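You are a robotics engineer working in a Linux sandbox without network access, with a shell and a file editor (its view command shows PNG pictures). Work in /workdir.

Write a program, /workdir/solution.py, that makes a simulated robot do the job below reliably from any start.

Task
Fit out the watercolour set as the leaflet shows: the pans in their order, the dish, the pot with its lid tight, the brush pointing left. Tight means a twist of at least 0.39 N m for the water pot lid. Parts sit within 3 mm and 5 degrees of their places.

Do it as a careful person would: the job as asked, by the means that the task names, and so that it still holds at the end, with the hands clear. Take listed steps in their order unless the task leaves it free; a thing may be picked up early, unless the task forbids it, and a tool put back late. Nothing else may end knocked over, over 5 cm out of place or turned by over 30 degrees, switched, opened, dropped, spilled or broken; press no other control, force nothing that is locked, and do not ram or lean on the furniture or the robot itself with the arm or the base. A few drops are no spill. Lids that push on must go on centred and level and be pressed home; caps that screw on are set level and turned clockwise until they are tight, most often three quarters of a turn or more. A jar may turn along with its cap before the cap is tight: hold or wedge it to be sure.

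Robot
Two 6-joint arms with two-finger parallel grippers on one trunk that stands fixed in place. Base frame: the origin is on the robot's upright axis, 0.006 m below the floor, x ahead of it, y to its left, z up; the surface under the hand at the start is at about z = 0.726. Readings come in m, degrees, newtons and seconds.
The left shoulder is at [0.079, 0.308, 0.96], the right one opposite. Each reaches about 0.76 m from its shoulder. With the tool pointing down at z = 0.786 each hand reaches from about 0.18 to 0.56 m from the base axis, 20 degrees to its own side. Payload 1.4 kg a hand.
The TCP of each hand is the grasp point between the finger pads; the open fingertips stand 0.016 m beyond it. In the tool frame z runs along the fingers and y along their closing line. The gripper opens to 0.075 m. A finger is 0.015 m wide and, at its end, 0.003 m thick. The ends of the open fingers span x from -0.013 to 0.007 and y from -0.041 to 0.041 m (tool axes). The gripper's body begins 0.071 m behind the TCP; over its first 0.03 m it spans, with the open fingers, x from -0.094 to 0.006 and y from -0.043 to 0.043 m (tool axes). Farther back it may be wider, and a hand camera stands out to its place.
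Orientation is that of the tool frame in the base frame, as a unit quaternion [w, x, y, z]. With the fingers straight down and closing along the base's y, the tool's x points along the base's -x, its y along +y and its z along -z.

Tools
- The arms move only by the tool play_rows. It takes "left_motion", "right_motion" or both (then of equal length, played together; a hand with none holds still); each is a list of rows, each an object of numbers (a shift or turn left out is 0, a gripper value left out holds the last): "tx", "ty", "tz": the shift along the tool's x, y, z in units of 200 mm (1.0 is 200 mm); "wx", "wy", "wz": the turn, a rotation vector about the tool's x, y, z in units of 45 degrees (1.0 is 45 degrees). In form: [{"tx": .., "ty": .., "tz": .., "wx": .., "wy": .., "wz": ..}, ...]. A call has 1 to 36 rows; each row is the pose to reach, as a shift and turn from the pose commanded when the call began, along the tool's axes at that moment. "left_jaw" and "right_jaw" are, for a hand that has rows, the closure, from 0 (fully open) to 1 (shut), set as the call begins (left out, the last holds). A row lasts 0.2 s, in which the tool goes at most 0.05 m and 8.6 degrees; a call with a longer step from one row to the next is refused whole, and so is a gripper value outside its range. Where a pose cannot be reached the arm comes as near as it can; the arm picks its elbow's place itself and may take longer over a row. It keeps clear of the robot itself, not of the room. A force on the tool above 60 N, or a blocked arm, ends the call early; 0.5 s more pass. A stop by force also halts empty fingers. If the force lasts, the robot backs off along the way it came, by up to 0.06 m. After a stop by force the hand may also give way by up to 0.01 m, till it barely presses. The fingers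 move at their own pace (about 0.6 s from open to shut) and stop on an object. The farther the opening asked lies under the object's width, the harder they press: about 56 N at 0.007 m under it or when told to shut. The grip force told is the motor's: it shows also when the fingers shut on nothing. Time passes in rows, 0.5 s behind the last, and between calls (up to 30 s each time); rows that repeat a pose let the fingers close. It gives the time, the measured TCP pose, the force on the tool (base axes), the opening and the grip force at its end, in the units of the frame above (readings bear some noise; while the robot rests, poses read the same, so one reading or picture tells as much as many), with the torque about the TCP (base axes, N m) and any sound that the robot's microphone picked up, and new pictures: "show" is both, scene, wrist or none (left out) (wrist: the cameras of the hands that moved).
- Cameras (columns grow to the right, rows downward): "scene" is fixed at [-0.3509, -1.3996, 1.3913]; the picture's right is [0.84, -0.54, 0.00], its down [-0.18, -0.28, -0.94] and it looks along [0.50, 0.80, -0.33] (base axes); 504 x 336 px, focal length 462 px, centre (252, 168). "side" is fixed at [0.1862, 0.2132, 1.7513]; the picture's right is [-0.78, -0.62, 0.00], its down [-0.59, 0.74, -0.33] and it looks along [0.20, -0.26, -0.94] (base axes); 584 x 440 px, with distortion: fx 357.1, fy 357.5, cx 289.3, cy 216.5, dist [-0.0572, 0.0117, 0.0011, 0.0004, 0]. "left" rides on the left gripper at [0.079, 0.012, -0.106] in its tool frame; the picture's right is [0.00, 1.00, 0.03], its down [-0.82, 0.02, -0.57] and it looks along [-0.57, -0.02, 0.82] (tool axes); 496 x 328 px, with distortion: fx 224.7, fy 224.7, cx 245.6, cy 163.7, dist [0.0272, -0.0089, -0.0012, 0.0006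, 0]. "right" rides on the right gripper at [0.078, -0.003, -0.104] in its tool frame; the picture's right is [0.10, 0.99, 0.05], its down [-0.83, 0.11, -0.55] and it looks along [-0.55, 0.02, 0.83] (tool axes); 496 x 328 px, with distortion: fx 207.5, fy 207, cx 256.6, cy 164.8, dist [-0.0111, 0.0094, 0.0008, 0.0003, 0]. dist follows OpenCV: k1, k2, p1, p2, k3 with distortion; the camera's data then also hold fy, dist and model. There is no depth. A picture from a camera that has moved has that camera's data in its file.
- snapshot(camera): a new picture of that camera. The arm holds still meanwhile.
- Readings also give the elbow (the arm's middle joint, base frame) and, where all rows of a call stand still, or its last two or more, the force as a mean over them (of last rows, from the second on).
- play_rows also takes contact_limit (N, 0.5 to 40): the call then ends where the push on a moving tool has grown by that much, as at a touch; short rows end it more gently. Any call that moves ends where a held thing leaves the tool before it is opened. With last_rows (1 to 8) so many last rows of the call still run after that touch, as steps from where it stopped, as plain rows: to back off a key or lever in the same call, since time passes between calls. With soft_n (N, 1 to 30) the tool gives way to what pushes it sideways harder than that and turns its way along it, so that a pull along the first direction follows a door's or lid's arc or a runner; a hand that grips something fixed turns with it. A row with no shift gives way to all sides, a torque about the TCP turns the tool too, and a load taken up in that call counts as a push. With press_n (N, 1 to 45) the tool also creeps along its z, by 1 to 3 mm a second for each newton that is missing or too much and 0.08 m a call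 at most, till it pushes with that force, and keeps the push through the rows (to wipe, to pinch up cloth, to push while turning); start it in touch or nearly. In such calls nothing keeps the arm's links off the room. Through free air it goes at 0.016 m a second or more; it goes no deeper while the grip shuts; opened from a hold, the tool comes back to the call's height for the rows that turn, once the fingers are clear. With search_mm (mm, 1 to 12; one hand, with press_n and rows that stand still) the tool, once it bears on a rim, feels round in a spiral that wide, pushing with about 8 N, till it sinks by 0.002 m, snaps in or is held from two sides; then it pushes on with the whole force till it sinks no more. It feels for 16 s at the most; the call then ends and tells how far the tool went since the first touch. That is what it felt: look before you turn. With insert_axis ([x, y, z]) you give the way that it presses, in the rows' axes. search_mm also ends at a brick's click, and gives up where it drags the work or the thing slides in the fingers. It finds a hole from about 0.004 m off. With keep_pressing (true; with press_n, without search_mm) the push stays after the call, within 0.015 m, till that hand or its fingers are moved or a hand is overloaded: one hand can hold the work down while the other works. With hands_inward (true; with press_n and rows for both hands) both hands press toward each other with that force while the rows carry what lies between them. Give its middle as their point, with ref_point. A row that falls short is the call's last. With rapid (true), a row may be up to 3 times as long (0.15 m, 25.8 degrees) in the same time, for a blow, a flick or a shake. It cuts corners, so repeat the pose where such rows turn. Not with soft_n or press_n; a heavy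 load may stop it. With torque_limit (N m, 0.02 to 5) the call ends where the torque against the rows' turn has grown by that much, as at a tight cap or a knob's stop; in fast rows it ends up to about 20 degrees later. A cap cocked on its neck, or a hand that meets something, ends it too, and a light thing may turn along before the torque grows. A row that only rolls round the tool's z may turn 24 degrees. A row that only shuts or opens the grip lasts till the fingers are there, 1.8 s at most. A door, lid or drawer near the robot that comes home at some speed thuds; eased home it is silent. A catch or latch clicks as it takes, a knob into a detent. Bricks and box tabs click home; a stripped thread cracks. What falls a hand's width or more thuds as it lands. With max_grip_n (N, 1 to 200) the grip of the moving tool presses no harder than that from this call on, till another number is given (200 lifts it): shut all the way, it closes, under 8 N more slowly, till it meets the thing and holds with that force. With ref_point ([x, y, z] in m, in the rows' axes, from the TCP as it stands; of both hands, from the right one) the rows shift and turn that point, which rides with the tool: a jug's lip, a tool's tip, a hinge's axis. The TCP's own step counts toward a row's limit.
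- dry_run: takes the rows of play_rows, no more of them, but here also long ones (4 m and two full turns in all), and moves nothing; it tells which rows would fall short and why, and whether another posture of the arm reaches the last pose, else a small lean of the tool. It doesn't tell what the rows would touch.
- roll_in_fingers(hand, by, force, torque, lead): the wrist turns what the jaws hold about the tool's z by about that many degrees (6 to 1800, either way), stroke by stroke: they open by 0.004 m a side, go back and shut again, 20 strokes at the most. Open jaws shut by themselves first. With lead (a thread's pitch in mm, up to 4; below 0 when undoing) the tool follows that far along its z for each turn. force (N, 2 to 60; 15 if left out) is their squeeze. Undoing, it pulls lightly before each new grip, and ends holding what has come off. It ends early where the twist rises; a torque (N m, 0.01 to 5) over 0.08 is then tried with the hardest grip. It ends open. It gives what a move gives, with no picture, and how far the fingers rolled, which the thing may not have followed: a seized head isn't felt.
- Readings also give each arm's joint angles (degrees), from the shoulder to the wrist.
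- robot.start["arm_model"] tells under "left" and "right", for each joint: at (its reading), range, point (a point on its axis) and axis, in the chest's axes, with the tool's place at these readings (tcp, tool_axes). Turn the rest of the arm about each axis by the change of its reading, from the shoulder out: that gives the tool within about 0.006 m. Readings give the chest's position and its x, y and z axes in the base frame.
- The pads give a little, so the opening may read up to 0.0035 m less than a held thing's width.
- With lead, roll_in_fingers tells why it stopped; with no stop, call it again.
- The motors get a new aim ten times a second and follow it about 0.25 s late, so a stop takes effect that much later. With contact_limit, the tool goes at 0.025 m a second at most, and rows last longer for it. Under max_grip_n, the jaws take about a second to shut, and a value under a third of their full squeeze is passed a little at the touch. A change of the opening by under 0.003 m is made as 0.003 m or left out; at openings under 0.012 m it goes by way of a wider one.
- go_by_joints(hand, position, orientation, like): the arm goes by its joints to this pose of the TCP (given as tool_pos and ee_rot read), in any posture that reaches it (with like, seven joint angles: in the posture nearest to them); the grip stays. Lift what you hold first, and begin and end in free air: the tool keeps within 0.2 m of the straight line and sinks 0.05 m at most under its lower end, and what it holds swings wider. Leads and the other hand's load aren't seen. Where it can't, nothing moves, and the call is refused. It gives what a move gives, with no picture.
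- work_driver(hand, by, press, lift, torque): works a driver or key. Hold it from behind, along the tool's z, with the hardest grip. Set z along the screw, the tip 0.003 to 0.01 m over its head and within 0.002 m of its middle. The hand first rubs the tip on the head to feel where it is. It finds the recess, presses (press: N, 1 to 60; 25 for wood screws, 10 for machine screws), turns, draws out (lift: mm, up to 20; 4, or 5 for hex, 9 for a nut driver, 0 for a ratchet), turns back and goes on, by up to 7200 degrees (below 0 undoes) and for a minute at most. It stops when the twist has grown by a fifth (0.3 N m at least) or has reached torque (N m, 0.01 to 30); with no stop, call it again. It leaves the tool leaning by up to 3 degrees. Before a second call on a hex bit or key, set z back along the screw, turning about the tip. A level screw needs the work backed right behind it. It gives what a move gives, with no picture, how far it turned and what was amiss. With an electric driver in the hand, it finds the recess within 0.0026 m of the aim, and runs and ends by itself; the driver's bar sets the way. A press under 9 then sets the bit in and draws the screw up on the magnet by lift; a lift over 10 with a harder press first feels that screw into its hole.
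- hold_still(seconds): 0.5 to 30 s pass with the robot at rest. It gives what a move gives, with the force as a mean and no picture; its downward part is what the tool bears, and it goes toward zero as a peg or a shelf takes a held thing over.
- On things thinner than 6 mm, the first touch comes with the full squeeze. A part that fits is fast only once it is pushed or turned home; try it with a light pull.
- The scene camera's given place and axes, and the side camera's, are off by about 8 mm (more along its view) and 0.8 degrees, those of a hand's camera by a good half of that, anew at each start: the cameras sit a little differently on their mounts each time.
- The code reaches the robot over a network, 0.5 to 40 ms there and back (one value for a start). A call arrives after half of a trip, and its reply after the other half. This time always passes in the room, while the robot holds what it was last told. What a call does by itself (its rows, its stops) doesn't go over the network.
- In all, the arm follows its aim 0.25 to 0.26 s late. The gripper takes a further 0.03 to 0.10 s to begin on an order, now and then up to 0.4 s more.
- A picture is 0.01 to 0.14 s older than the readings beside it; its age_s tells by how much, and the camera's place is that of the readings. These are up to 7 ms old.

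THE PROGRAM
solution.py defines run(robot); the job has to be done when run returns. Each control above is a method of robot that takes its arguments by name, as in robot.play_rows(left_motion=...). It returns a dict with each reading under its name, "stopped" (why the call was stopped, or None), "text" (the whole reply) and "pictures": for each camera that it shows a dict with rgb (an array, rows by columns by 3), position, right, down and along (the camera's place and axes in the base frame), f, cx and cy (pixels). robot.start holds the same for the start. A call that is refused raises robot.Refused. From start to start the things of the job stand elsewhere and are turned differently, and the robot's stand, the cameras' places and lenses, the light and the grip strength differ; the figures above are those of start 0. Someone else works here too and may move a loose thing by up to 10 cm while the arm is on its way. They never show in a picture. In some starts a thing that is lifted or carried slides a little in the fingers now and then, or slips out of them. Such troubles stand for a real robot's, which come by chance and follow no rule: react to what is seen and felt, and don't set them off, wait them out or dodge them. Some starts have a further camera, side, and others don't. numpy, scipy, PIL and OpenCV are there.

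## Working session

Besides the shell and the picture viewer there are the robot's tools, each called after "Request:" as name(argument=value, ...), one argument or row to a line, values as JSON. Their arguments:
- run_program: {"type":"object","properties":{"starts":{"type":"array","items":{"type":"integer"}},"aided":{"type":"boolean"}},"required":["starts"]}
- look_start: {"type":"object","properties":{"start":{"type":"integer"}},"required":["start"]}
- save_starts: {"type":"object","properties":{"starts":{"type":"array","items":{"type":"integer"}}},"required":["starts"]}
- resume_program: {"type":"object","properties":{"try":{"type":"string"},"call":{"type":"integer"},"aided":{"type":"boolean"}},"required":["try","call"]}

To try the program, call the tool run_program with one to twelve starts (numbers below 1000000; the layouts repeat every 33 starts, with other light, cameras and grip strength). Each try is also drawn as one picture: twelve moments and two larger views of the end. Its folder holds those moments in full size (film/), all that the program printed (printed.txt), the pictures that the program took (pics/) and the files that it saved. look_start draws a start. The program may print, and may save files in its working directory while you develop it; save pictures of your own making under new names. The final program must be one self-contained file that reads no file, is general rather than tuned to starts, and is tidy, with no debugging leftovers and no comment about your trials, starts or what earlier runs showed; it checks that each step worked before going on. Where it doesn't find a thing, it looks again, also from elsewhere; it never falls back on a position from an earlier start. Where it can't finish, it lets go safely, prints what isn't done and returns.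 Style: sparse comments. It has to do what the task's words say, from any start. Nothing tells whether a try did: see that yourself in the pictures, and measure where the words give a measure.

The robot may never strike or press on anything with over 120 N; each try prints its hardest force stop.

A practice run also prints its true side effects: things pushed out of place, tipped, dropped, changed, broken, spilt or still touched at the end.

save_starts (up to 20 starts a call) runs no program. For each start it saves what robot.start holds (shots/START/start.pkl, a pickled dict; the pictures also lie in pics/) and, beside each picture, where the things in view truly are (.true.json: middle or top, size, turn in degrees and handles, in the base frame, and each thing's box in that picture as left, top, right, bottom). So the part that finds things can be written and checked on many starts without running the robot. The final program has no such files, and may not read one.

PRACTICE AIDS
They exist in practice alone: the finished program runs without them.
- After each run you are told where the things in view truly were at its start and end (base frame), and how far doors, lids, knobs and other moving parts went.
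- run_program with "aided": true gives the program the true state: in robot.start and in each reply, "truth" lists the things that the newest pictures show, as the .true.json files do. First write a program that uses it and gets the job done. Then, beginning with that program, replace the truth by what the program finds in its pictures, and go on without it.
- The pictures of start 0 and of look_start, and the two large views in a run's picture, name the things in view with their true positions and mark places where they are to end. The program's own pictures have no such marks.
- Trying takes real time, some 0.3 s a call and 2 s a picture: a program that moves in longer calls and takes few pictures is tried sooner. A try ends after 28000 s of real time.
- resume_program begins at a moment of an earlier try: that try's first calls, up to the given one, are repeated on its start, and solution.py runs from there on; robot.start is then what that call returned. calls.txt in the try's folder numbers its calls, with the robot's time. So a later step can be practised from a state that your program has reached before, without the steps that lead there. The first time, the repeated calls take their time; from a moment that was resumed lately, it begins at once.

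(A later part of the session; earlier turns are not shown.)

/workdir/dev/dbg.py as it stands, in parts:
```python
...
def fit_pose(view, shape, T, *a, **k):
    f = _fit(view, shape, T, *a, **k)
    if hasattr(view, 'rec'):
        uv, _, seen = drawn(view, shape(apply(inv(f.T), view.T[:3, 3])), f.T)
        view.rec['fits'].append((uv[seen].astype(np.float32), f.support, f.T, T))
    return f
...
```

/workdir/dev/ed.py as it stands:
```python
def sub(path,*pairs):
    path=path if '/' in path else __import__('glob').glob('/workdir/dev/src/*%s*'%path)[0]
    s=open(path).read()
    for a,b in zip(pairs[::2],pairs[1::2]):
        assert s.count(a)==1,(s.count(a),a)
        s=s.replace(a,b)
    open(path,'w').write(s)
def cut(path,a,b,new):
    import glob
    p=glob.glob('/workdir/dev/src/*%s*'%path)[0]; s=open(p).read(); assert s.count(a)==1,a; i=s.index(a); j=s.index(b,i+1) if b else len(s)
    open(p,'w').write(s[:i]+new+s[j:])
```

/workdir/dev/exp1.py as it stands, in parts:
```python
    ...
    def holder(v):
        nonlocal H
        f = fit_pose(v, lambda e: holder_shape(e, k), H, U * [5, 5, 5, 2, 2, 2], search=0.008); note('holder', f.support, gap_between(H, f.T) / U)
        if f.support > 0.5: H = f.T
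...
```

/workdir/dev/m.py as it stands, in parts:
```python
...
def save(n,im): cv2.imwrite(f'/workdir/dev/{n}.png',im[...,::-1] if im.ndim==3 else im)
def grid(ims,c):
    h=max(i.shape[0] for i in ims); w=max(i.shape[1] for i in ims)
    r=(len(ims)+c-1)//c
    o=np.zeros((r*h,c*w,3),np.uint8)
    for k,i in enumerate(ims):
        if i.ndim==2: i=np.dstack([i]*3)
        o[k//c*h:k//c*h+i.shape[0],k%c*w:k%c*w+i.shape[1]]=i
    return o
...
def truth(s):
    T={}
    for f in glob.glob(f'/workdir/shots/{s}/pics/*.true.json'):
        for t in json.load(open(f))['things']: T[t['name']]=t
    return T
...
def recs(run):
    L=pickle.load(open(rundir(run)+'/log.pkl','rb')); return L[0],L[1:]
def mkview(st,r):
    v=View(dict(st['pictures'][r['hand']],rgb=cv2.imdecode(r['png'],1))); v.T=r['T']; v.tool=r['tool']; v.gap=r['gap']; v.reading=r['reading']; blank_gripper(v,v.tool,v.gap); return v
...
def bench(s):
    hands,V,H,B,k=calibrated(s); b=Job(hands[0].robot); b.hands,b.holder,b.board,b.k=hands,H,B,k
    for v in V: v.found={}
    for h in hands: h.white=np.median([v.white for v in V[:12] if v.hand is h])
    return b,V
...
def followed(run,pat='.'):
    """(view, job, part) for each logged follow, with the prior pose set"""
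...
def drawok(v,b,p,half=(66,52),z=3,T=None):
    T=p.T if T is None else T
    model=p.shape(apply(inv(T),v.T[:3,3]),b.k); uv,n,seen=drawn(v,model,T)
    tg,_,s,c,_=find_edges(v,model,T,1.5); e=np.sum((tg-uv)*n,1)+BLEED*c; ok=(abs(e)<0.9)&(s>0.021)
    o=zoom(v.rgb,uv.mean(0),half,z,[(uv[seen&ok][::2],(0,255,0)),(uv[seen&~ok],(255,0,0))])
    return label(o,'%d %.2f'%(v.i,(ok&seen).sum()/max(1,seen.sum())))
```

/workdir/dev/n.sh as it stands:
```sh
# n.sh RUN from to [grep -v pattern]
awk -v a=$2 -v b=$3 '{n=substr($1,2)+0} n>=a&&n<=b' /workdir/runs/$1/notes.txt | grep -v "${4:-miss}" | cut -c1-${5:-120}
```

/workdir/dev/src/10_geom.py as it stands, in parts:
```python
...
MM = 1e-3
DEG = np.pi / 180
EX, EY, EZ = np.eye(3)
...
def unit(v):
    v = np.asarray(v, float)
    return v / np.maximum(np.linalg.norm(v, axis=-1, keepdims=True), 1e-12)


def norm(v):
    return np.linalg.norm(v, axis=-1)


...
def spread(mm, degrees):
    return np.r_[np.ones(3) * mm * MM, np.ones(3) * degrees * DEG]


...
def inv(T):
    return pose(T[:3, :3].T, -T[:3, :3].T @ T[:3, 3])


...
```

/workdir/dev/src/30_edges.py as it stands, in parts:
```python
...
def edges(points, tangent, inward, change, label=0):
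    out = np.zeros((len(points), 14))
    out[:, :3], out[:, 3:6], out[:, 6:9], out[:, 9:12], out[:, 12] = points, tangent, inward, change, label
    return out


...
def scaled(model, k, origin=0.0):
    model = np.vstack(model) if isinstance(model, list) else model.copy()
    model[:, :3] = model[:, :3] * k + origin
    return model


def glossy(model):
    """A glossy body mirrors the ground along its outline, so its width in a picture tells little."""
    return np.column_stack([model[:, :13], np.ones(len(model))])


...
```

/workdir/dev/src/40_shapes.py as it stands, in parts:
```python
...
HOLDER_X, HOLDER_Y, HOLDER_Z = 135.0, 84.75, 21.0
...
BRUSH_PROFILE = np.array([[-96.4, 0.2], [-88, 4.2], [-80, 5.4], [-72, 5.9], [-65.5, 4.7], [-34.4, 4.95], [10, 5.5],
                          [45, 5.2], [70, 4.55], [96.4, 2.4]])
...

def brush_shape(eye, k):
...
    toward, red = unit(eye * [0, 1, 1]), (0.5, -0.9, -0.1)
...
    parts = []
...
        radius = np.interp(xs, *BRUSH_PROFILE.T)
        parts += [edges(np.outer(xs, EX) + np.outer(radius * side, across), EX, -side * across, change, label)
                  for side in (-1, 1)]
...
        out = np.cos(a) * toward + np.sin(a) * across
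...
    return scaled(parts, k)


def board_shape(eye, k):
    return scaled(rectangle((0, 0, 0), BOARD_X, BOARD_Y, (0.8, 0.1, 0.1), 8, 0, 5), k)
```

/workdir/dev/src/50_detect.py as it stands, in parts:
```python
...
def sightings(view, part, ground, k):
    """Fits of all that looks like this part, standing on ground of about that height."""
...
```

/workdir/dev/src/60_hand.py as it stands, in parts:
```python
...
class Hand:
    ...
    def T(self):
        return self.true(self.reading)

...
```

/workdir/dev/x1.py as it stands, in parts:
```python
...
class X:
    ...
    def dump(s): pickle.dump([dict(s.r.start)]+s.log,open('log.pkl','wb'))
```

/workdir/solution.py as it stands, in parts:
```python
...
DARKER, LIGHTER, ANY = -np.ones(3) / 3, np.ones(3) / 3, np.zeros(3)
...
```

View /workdir/dev/a.png

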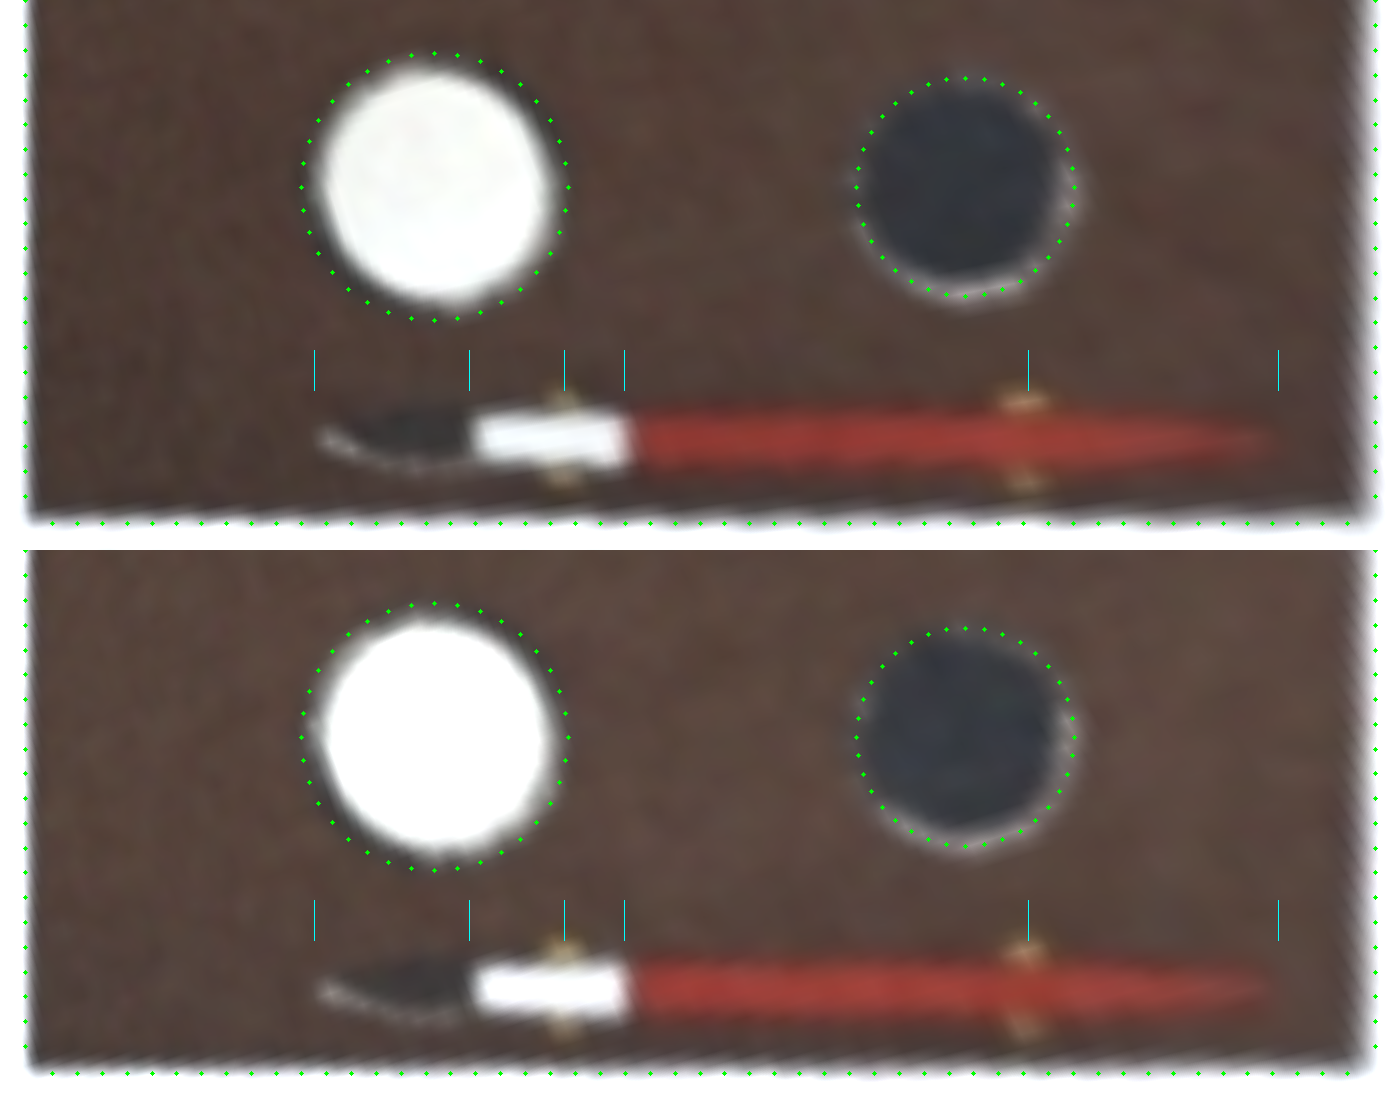

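```bash
cd /workdir/dev; python3 - <<'EOF'
from ed import *
cut('40_shapes','def brush_shape','def board_shape','''def brush_shape(eye, k):
    """The brush's x runs from the hair to the end of the handle. What is seen at a low angle gets few samples."""
    toward, red = unit(eye * [0, 1, 1]), (0.5, -0.9, -0.1)
    across, off = np.cross(EX, toward), norm(eye[1:]) / k
    first, last, *marks = np.arctan2(np.array([-92, 94, -65.5, -34.4, 96.2]) - eye[0] / k, off)
    even = eye[0] / k + off * np.tan(np.linspace(first, last, 48))
    parts = []
    for xs, change, label in ((even[even > -32], red, 0), (even[even < -67], DARKER, 1)):
        radius = np.interp(xs, *BRUSH_PROFILE.T)
        parts += [edges(np.outer(xs, EX) + np.outer(radius * side, across), EX, -side * across, change, label)
                  for side in (-1, 1)]
    parts = [glossy(np.vstack(parts))]
    counts = np.rint(16 * (np.cos(marks) / np.cos(marks).max()) ** 3).astype(int)
    for n, (x, radius, inward, change) in zip(counts, ((-65.5, 4.7, -EX, DARKER), (-34.4, 5, EX, red), (96.2, 1, -EX, red))):
        a = np.linspace(-0.6, 0.6, n)[:, None]
        out = np.cos(a) * toward + np.sin(a) * across
        parts.append(edges(x * EX + radius * out, np.cross(EX, out), inward, change, 2))
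    return scaled(parts, k)


''')
EOF
cat > t3.py <<'EOF'
from m import *
out={}
for s in map(int,sys.argv[1:]):
    b,V=bench(s); Z=[]; out=[]
    for i,v in enumerate(V):
        for f in sightings(v,b.brush,b.table+6*MM,b.k)[:1]:
            mod,tg,e,tr=f.data; ok=(abs(e)<0.9)&(tr>0.3); x=mod[:,0]/b.k
            Z.append('%.1f(%.2f,%s)'%((f.T[2,3]-b.board[2,3])/b.k,f.support,'/'.join(str(int((ok&(mod[:,12]==2)&(abs(x-c)<1)).sum())) for c in (-65.5,-34.4,96.2)))); out.append((i,f.T,f.support))
    print(s,*Z); pickle.dump(out,open('/tmp/br%d.pkl'%s,'wb'))
EOF
(python3 t3.py 0 1 3 > /tmp/o1 & python3 t3.py 6 10 > /tmp/o2; wait); cat /tmp/o1 /tmp/o2
```

```text
0 14.1(0.94,10/11/16) 13.9(0.92,8/9/16) 19.3(0.96,8/9/16) 17.3(0.95,11/12/16) 17.8(0.97,10/11/16) 14.2(1.00,11/12/16) 13.2(1.00,16/15/10)
1 14.0(0.84,9/0/16) 13.7(1.00,12/13/16) 10.0(0.98,14/15/16) 10.2(0.84,8/11/16) 18.2(0.86,16/14/8) -2.3(0.75,14/16/15) 18.0(0.97,13/14/16) 15.3(1.00,11/12/16)
3 10.3(1.00,0/0/15) 9.9(0.84,6/11/16) 17.2(0.75,0/10/16) 12.7(1.00,16/16/13) 22.0(1.00,8/10/16) 6.0(0.99,9/11/0) 3.6(0.98,15/16/0)
6 12.8(0.93,9/10/16) 13.6(0.95,7/7/16) 11.2(0.90,7/6/16) 14.1(0.99,8/9/0) 10.0(0.94,9/11/0) 15.7(0.95,10/12/16) 12.0(1.00,0/16/13)
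10 20.0(0.98,10/11/16)
```

```bash
cd /workdir/dev; sh n.sh 021_start10 202 232 assign 150 | head -70; cat tplan.py
```

```text
#202 holder 0.926 87 [-0.44 -0.08 0.23 -0.04 0.02 0.2 ]
#202 closed pot 0.891 82 [ 0.93 -1.76 -1.37 0. -0. 0. ] loose -0.00242 0.654
#202 HOME closed pot 0.438 2.79 0.0507 [ 0.71 -2.24 -1.57]
#202 plan brush 2.35 1.61 0.744 0.624 right pitch 30 width 11.4 False
#203 brush 0.869 93 [ 2.3 -4.8 -3.38 -0. -0. 1.58] loose -0.0233 2.22
#203 miss [ 1.91 0.18 0.08 -0.02 -0.35 0.1 ] lead [-0.3 0.35 1.86 0.28 -0.11 -0.02] trail [-0.04 0.15 0.09 -0.76 -0.61 -0.56]
#204 brush 0.868 79 [ 0.92 0.63 0.56 -0. -0. -0.15] loose -0.000853 0.2
#204 reach 15 [ 2.84 0.83 0.64 -0.03 -0.35 -0.05]
#204 miss [ -7.92 -1.22 -10.79 -0.4 2.4 0.38] lead [ 0.37 0.42 1.89 0.27 -0.23 0.01] trail [-0.04 0.2 0.94 0.95 -1.04 -0.64]
#205 brush 0.3 18 [ 2.78 0.31 -0.02 -0. -0. 0.1 ] loose 0.0283 1.31
#205 TROUBLE the brush isn't where it was
#209 plan brush 2.34 1.59 0.756 0.631 right pitch 30 width 11.4 False
#210 brush 0.943 99 [ 3.7 -3.36 -3.87 -0. -0. 1.02] loose -8.14e-05 0.369
#210 miss [ 0.74 0.27 -3.37 0.45 -0.01 -0.15] lead [-0.51 -0.01 1.01 0.13 0.05 0.15] trail [-0.11 0.54 -0.03 -0.46 -0.97 -0.24]
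#211 brush 0.911 72 [ 0.88 -3.06 -0.11 -0. -0. -0.16] loose -0.0015 0.156
#211 reach 15 [ 1.63 -2.78 -3.48 0.45 -0.01 -0.31]
#211 miss [-2.18 0.16 -6.14 0.38 0.51 0.07] lead [-0.25 0.09 0.14 0.29 0.05 0.09] trail [-0.13 0.35 0.93 -0.75 -1.22 -0.23]
#212 brush 0.961 74 [ 0.07 -0.31 -0.56 0. 0. 0.38] loose 0.00471 0.544
#212 reach 15 [-2.13 -0.19 -6.71 0.38 0.51 0.45]
#212 miss [-2.09 -0.27 -6.47 0.11 0.87 0.62] lead [-1.01 0.14 -0.74 0.42 0.23 0.12] trail [-0.24 0.49 0.62 -0.34 -1.66 -0.87]
#213 brush 0.946 70 [ 0.26 0.24 -0.44 0. 0. 0.05] loose 0.0288 0.779
#213 reach 15 [-1.83 -0.04 -6.91 0.11 0.87 0.66]
#213 miss [-2.79 -0.06 -7.15 0.01 1.02 0.22] lead [-1.74 0.05 -1.61 0.46 0.51 0.33] trail [-0.18 0.64 0.39 0.29 -1.58 -0.64]
#214 brush 0.924 61 [ 0.63 -0.69 -0. 0. 0. 0.11] loose 0.0255 0.967
#214 reach 15 [-2.17 -0.76 -7.16 0.01 1.02 0.34]
#214 miss [-1.72 0.47 -6.41 -0.13 1.02 0.28] lead [-2.5 0.03 -2.49 0.47 0.79 0.41] trail [-0.15 1.05 -0.58 1.09 -1.55 -0.77]
#215 brush 0.877 64 [ 0. 0.12 -0.08 0. 0. -0.17] loose 0.0283 0.985
#215 reach 15 [-1.71 0.61 -6.48 -0.13 1.02 0.11]
#215 TROUBLE the brush is out of reach
#219 plan brush 2.39 1.62 0.766 0.681 right pitch 30 width 11.4 False
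#220 brush 0.895 94 [ 2.12 -2.32 -3.33 -0. -0. 1.49] loose 0.0146 0.507
#220 miss [ 2.25 -0.28 2.27 -0.19 -0.88 -0.53] lead [-2.5 0.19 -2.5 0.42 0.8 0.51] trail [-0.04 0.06 0.58 -0.74 -0.59 -0.45]
#221 brush 0.829 97 [ 0.9 -2.22 0.98 -0.01 -0. -0.02] loose 0.00412 0.367
#221 reach 15 [ 3.56 -2.58 3.63 -0.13 -0.8 -0.54]
#221 miss [ 4.63 0.08 5. -0.18 -0.91 -0.35] lead [-1.71 0.1 -1.7 0.36 0.52 0.32] trail [-0.06 0.52 -1.02 0.05 -0.49 -0.53]
#222 brush 0.8 92 [ 1.07 -0.42 0.57 -0.01 -0. 0.04] loose -0.0163 0.216
#222 reach 15 [ 5.59 -0.34 5.67 -0.18 -0.91 -0.31]
#222 miss [ 2.33 0.58 2.96 -0.04 -0.62 -0.06] lead [-0.84 0.12 -0.83 0.29 0.24 0.2 ] trail [-0.03 0.13 0.06 -0.67 -0.66 -0.59]
#223 brush 0.867 78 [-1.15 -1.32 -0.09 -0.01 -0. -0.25] loose 0.0176 0.282
#223 reach 15 [ 1.19 -0.71 2.87 -0.04 -0.62 -0.3 ]
#223 miss [-1.35 -1.16 -1.25 -0.4 0.75 -0.14] lead [-0.02 0.33 0.05 0.28 0.02 0.18] trail [-0.07 0.49 -0.61 0.86 -0.55 -0.6 ]
#224 brush 0.686 81 [ 0.76 -0.24 -0.79 -0. -0. 0.36] loose -0.00285 0.138
#224 reach 0 [-0.85 -1.04 -1.78 -0.33 0.52 0.3 ]
#224 miss [-2.3 -0.57 -1.83 -0.37 0.94 0.18] lead [-0.49 -0.08 -0.39 0.14 0.29 0.13] trail [-0.06 0.37 -0.37 1.08 -0.73 -0.85]
#225 brush 0.658 77 [0.34 1.05 0.04 0. 0. 0.04] loose -0.00464 0.0192
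#225 reach 0 [-1.96 0.48 -1.79 -0.37 0.94 0.21]
#225 miss [-1.4 -0.33 -2.09 -0.12 0.34 0.01] lead [-1.3 -0.28 -1.03 0.01 0.57 0.19] trail [-0.05 0.3 0.18 0.36 -0.67 -0.72]
#226 brush 0.726 85 [-0.94 0.8 0.35 -0. -0. 0.21] loose 9.71e-05 0.0602
#226 reach 0 [-2.35 0.45 -1.76 -0. 0.42 0.16]
#226 miss [-0.49 0.29 -1.19 -0. 0.13 -0.03] lead [-1.79 -0.39 -1.76 -0.03 0.68 0.2 ] trail [-0.03 0.43 -0.07 0.41 -0.68 -0.58]
#227 brush 0.675 79 [ 0.23 0.38 -0.41 0. 0. -0.12] loose 0.000411 0.348
#227 reach 0 [-0.25 0.69 -1.6 0. 0.13 -0.15]
#227 miss [-0.27 1.09 -1.48 0.03 0.2 0.2 ] lead [-1.96 -0.29 -2.18 -0.03 0.73 0.18] trail [ 0.01 0.62 -0.35 0.52 -0.83 -0.74]
#228 brush 0.718 84 [ 0.16 -0.04 -0.33 0. 0. 0.01] loose 0.00148 0.159
#228 reach 0 [-0.11 1.04 -1.81 0.03 0.2 0.21]
#228 gap 10.8 11.4
#229 brush 0.589 63 [-0.32 0.16 0.14 -0. -0. -0.13] loose 0.0798 0.237
#229 entry [0. 0. 0.] 0.511 [0.52]
#230 brush 0.489 45 [-2.13 -1.98 -0.18 -0.39 1.26 2.13] loose 0.0992 4.43
#230 TROUBLE the brush isn't where it was
#232 brush 0.524 43 [ 3.55 -2.35 -4.29 -0.41 0.67 0.95] loose 0.00587 0.646
#232 TROUBLE the brush isn't where it was
from m import *
import m,time
def truebench(s):
    class R: start=load(s)
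    b=Planner(R); T=truth(s); b.k=k=scale_of(s)*MM
    t=T['watercolour work board']; b.board=pose(rot(EZ*(t['yaw']+90)*DEG),(*t['centre'][:2],t['foot_top_z'][0]+8.8*k))
    t=T['walnut paint holder']; b.holder=pose(rot(EZ*t['yaw']*DEG),np.array(t['centre'])+EZ*3.7*k)
    for i,p in enumerate(b.parts):
        t=T[{'dish':'mixing dish','pot':'water pot','lid':'water pot lid','brush':'red paint brush'}.get(p.name) or p.paint+' paint pan']
        p.T=pose(rot(EZ*t['yaw']*DEG),np.array(t['centre'])+EZ*t['size'][2]/2*(p is not b.brush))
        if i<8: p.rim=pocket_middle(i)
    return b
if __name__=='__main__':
  for s in range(int(sys.argv[1]),int(sys.argv[2])):
    b=truebench(s); t0=time.time(); out=[]
    def nt(*a): out.append('%s%d%s:%.1f%s'%(a[6][0],round(a[8]),'n' if 20<a[10]<30 else '',a[2],'>' if a[11] is not False else ' '))
    m.note=nt
    for p in b.parts:
        try:
            for _ in range(3):
                h,g,tool,spot=b.plan(p)
                if spot is None: break
                p.T=spot
        except Trouble: out.append('FAIL-%s '%p.name)
        p.T=b.holder@p.seat(b.k)
    print(s,''.join(out),'%.0fs'%(time.time()-t0),flush=True)
```

```bash
cd /workdir/dev; cat > t3.py <<'EOF'
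from m import *
st,L=recs('021_start10'); o=[label(cv2.resize(mkview(st,L[i]).rgb,None,fx=1.5,fy=1.5,interpolation=cv2.INTER_CUBIC),i) for i in (204,205,212,228)]
P=st['pictures']; o+=[cv2.resize(P[n]['rgb'][...,:3],(744,492)) for n in P if n in('scene','side')]
save('a',grid(o,2))
for i in (204,205,211,212,215,223,228): r=L[i]['reply']; print(i,r['right_contact_force'],r['right_ft_torque'],r['right_joint angles'],L[i]['tool'][:3,3])
print(truth(10)['red paint brush']); print(truth(10)['watercolour work board']); print([(n,t['centre']) for n,t in truth(10).items() if 'pan' not in n])
EOF
python3 t3.py | cut -c1-600
```

```text
204 [-10.7, -1.8, 2.5] [-0.06, 0.02, -0.08] [13.4, 75.5, 0.0, 46.9, 22.6, 123.6, 92.9] [ 0.71  -0.182  0.759]
205 [1.4, 0.8, 5.2] [0.03, 0.04, -0.01] [13.4, 76.0, 0.0, 44.9, 21.5, 124.1, 93.2] [ 0.721 -0.18   0.77 ]
211 [-1.4, 2.2, 5.0] [-0.06, 0.05, -0.08] [13.7, 75.7, 0.0, 46.1, 22.8, 124.0, 92.5] [ 0.712 -0.18   0.762]
212 [-15.6, -2.4, 9.2] [0.08, 0.03, -0.03] [13.4, 76.1, 0.0, 44.9, 23.1, 124.1, 92.5] [ 0.716 -0.183  0.764]
215 [-1.6, 1.9, 8.9] [0.04, 0.1, -0.07] [13.1, 75.6, 0.0, 46.5, 21.2, 123.4, 92.3] [ 0.716 -0.184  0.764]
223 [-10.7, -1.9, 3.3] [-0.03, 0.05, -0.04] [13.1, 76.8, 0.0, 44.4, 23.9, 123.0, 92.3] [ 0.713 -0.183  0.757]
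228 [1.5, 1.4, 3.1] [-0.06, 0.02, -0.07] [13.1, 78.1, 0.0, 45.1, 20.8, 123.3, 92.0] [ 0.715 -0.183  0.746]
{'name': 'red paint brush', 'centre': [0.713, -0.201, 0.74], 'size': [0.198, 0.011, 0.011], 'yaw': -81.0, 'tilt': 0, 'foot_top_z': [0.734, 0.746], 'box': [-13, 244, 48, 250]}
{'name': 'watercolour work board', 'centre': [0.576, 0.014, 0.727], 'size': [0.693, 0.257, 0.024], 'yaw': -81.0, 'tilt': 0, 'foot_top_z': [0.715, 0.739], 'box': [-13, 151, 228, 249]}
[('walnut paint holder', [0.541, 0.049, 0.742]), ('mixing dish', [0.53, -0.233, 0.733]), ('water pot', [0.533, -0.307, 0.749]), ('red paint brush', [0.713, -0.201, 0.74]), ('water pot lid', [0.622, -0.266, 0.731]), ('watercolour work board', [0.576, 0.014, 0.727])]
```

View /workdir/dev/a.png

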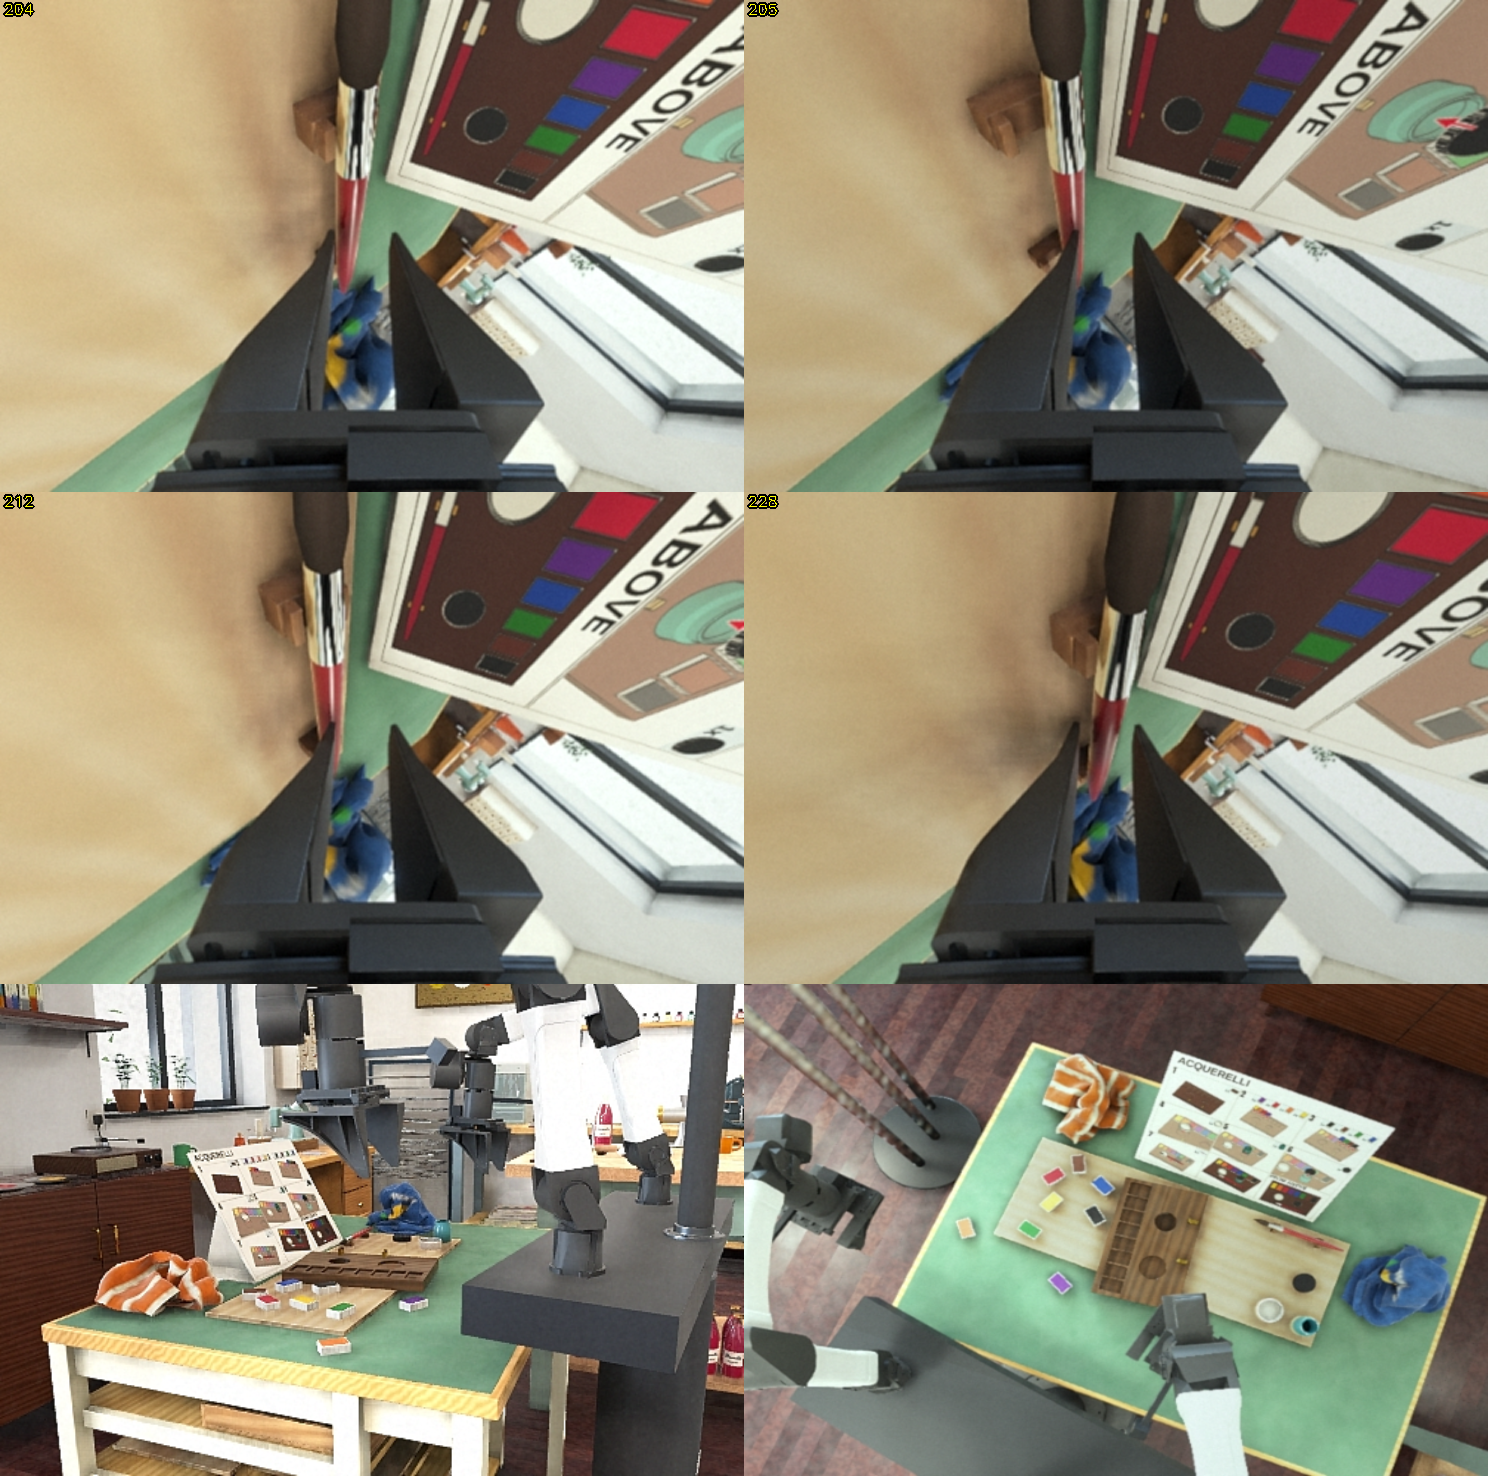

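```bash
cd /workdir/dev; cat > t3.py <<'EOF'
from m import *
o=[]
for s in (0,1,3,6,10):
    A=list(followed('021_start%d'%s,'brush'))[:9]; T=None
    for v,b,p in A:
        lvl=b.holder[2,3]+(15-HOLDER_Z)*b.k
        T0=p.T if T is None else (v.tool@hold if v.held else T)
        sh=lambda e:brush_shape(e,b.k)
        f=fit_pose(v,sh,T0,spread(np.array([6,6,3]),np.array([.03,.03,8])),18*MM if T is None else 8*MM,np.array([0,-3,3,-6,6])*DEG)
        T=f.T; hold=inv(v.tool)@T
        mod,tg,e,tr=f.data; ok=(abs(e)<0.9)&(tr>0.3); x=mod[:,0]/b.k
        TT={t['name']:t for t in v.r['reply'].get('truth') or []}; t=TT.get('red paint brush')
        print(s,v.i,int(v.held),'%.2f'%f.support,'/'.join(str(int((ok&(mod[:,12]==2)&(abs(x-c)<1)).sum())) for c in (-65.5,-34.4,96.2)),'z-lvl %.1f'%((T[2,3]-A[0][2].T[2,3])*1000),'hold',(inv(hold)[:3,3]*1000).round(1) if v.held else '', 'vs truth',t and ((T[:3,3]-t['centre'])@T[:3,:3]*1000).round(1), t and t['tilt'])
        if len(o)<20 and v.i in [A[i][0].i for i in (0,2,4,7)]: o.append(drawok(v,b,p,(90,130),1.3,T=T))
save('b',grid(o,7))
EOF
python3 t3.py
```

```text
0 260 0 0.98 16/14/4 z-lvl -2.1 hold  vs truth [11.7 -4.8 -0.1] 0
0 261 0 0.88 16/12/0 z-lvl -2.4 hold  vs truth [13.  -5.2 -0.4] 0
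0 262 0 0.84 16/11/1 z-lvl -2.6 hold  vs truth [12.8 -5.6 -0.6] 0
0 263 1 0.83 16/11/0 z-lvl 17.4 hold [-0.6  2.7  9.6] vs truth [11.8 -5.3  1.5] 1
0 264 1 0.85 16/11/0 z-lvl 46.3 hold [-0.5  2.5  9.3] vs truth [1.8 7.  1.4] 9
0 265 1 0.77 16/11/0 z-lvl 31.0 hold [-0.5  2.5  9.3] vs truth [2.  6.8 1.2] 9
0 267 1 0.86 16/11/0 z-lvl 148.5 hold [-0.6  2.3  9.7] vs truth [ 6.4  6.1 -0.6] 18
0 268 1 0.78 16/11/0 z-lvl 47.6 hold [-0.5  2.6  9.4] vs truth [3.1 4.3 2.8] 2
0 269 1 0.75 16/11/0 z-lvl 30.9 hold [-0.5  2.6  9.5] vs truth [3.2 3.9 2. ] 1
1 215 0 0.93 4/6/0 z-lvl -2.1 hold  vs truth [-10.7   9.3  -8.5] 0
1 216 0 0.84 2/4/0 z-lvl -2.8 hold  vs truth [-12.3  11.   -9.2] 0
1 217 0 0.99 2/3/16 z-lvl 0.3 hold  vs truth [-9.1 11.  -6.1] 0
1 218 0 0.96 2/3/16 z-lvl 0.1 hold  vs truth [-9.3 10.8 -6.3] 0
1 219 1 0.89 2/3/16 z-lvl 21.7 hold [26.4 -0.   7.7] vs truth [-10.8   9.7  -4.7] 1
1 220 1 0.72 2/3/16 z-lvl 46.4 hold [25.  -0.5  6.9] vs truth [-4.3  9.9 -3.4] 1
1 221 1 0.76 2/3/16 z-lvl 28.2 hold [24.9 -0.3  6.8] vs truth [-4.6  9.8 -2.6] 2
1 222 1 0.73 1/3/16 z-lvl 28.3 hold [24.9 -0.2  6.7] vs truth [-5.2  9.8 -2.6] 2
1 223 1 0.69 2/2/16 z-lvl 15.0 hold [24.8 -0.1  6.6] vs truth [-5.1  8.7 -3.8] 3
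3 305 0 1.00 5/6/16 z-lvl 0.7 hold  vs truth [-19.7   4.3   0.1] 0
3 306 0 0.97 2/4/16 z-lvl 0.7 hold  vs truth [-19.4   4.9   0.1] 0
3 307 0 0.95 2/2/16 z-lvl 0.6 hold  vs truth [-20.4   4.7   0. ] 0
3 308 1 0.83 2/2/16 z-lvl 22.7 hold [24.7 -0.8  7.2] vs truth [-18.4   5.6   0.9] 0
3 309 1 0.87 1/1/16 z-lvl 51.5 hold [23.6 -0.6  6.5] vs truth [  1.4 -11.6   0.4] 8
3 310 1 0.81 1/2/16 z-lvl 36.3 hold [23.5 -0.5  5.9] vs truth [  2.2 -12.3   0. ] 8
3 311 1 0.84 1/3/16 z-lvl 36.1 hold [23.6 -0.6  6.1] vs truth [  2.5 -12.6  -0.2] 8
3 312 1 0.75 1/2/16 z-lvl 22.9 hold [23.4 -0.6  5.9] vs truth [  2.8 -12.5   0.6] 8
3 313 0 0.95 3/5/16 z-lvl 21.7 hold  vs truth [  0.9 -11.2   0.6] 0
6 174 0 0.70 1/5/16 z-lvl -3.5 hold  vs truth [ 2.3  2.7 -4.6] 0
6 179 0 0.59 2/5/0 z-lvl -6.0 hold  vs truth [-0.8  1.7 -7.1] 0
6 184 0 0.74 2/5/16 z-lvl -5.7 hold  vs truth [ 0.1  2.  -6.7] 0
6 189 0 0.66 2/5/0 z-lvl -8.1 hold  vs truth [-2.7  0.8 -9.1] 0
6 194 0 0.72 4/5/0 z-lvl -9.6 hold  vs truth [ -4.8   0.1 -10.6] 0
6 199 0 0.74 4/5/0 z-lvl -11.2 hold  vs truth [ -7.5  -0.6 -12.2] 0
6 204 0 0.74 4/5/0 z-lvl -12.6 hold  vs truth [ -8.6  -1.3 -13.7] 0
6 209 0 0.73 4/5/0 z-lvl -13.1 hold  vs truth [-10.1  -1.6 -14.1] 0
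10 203 0 0.96 16/11/1 z-lvl -2.7 hold  vs truth [-14.8   8.   -2.4] 0
10 204 0 0.94 13/8/1 z-lvl -2.6 hold  vs truth [-15.1   9.3  -2.3] 0
10 205 0 0.95 13/8/0 z-lvl 1.0 hold  vs truth [-15.7   8.2  -3.6] 90
10 210 0 0.99 16/11/2 z-lvl -3.2 hold  vs truth [-17.4   8.9  -2.9] 30
10 211 0 0.96 13/8/1 z-lvl -3.3 hold  vs truth [-14.7   8.2  -2.9] 30
10 212 0 0.95 13/8/0 z-lvl -4.1 hold  vs truth [-15.    8.7  -3.7] 36
10 213 0 0.94 13/7/0 z-lvl -4.3 hold  vs truth [-15.4   8.7  -4. ] 35
10 214 0 0.90 13/7/0 z-lvl -4.2 hold  vs truth [-14.9   8.1  -3.9] 34
10 215 0 0.95 13/8/0 z-lvl -4.6 hold  vs truth [-14.7   8.4  -4.3] 31
```

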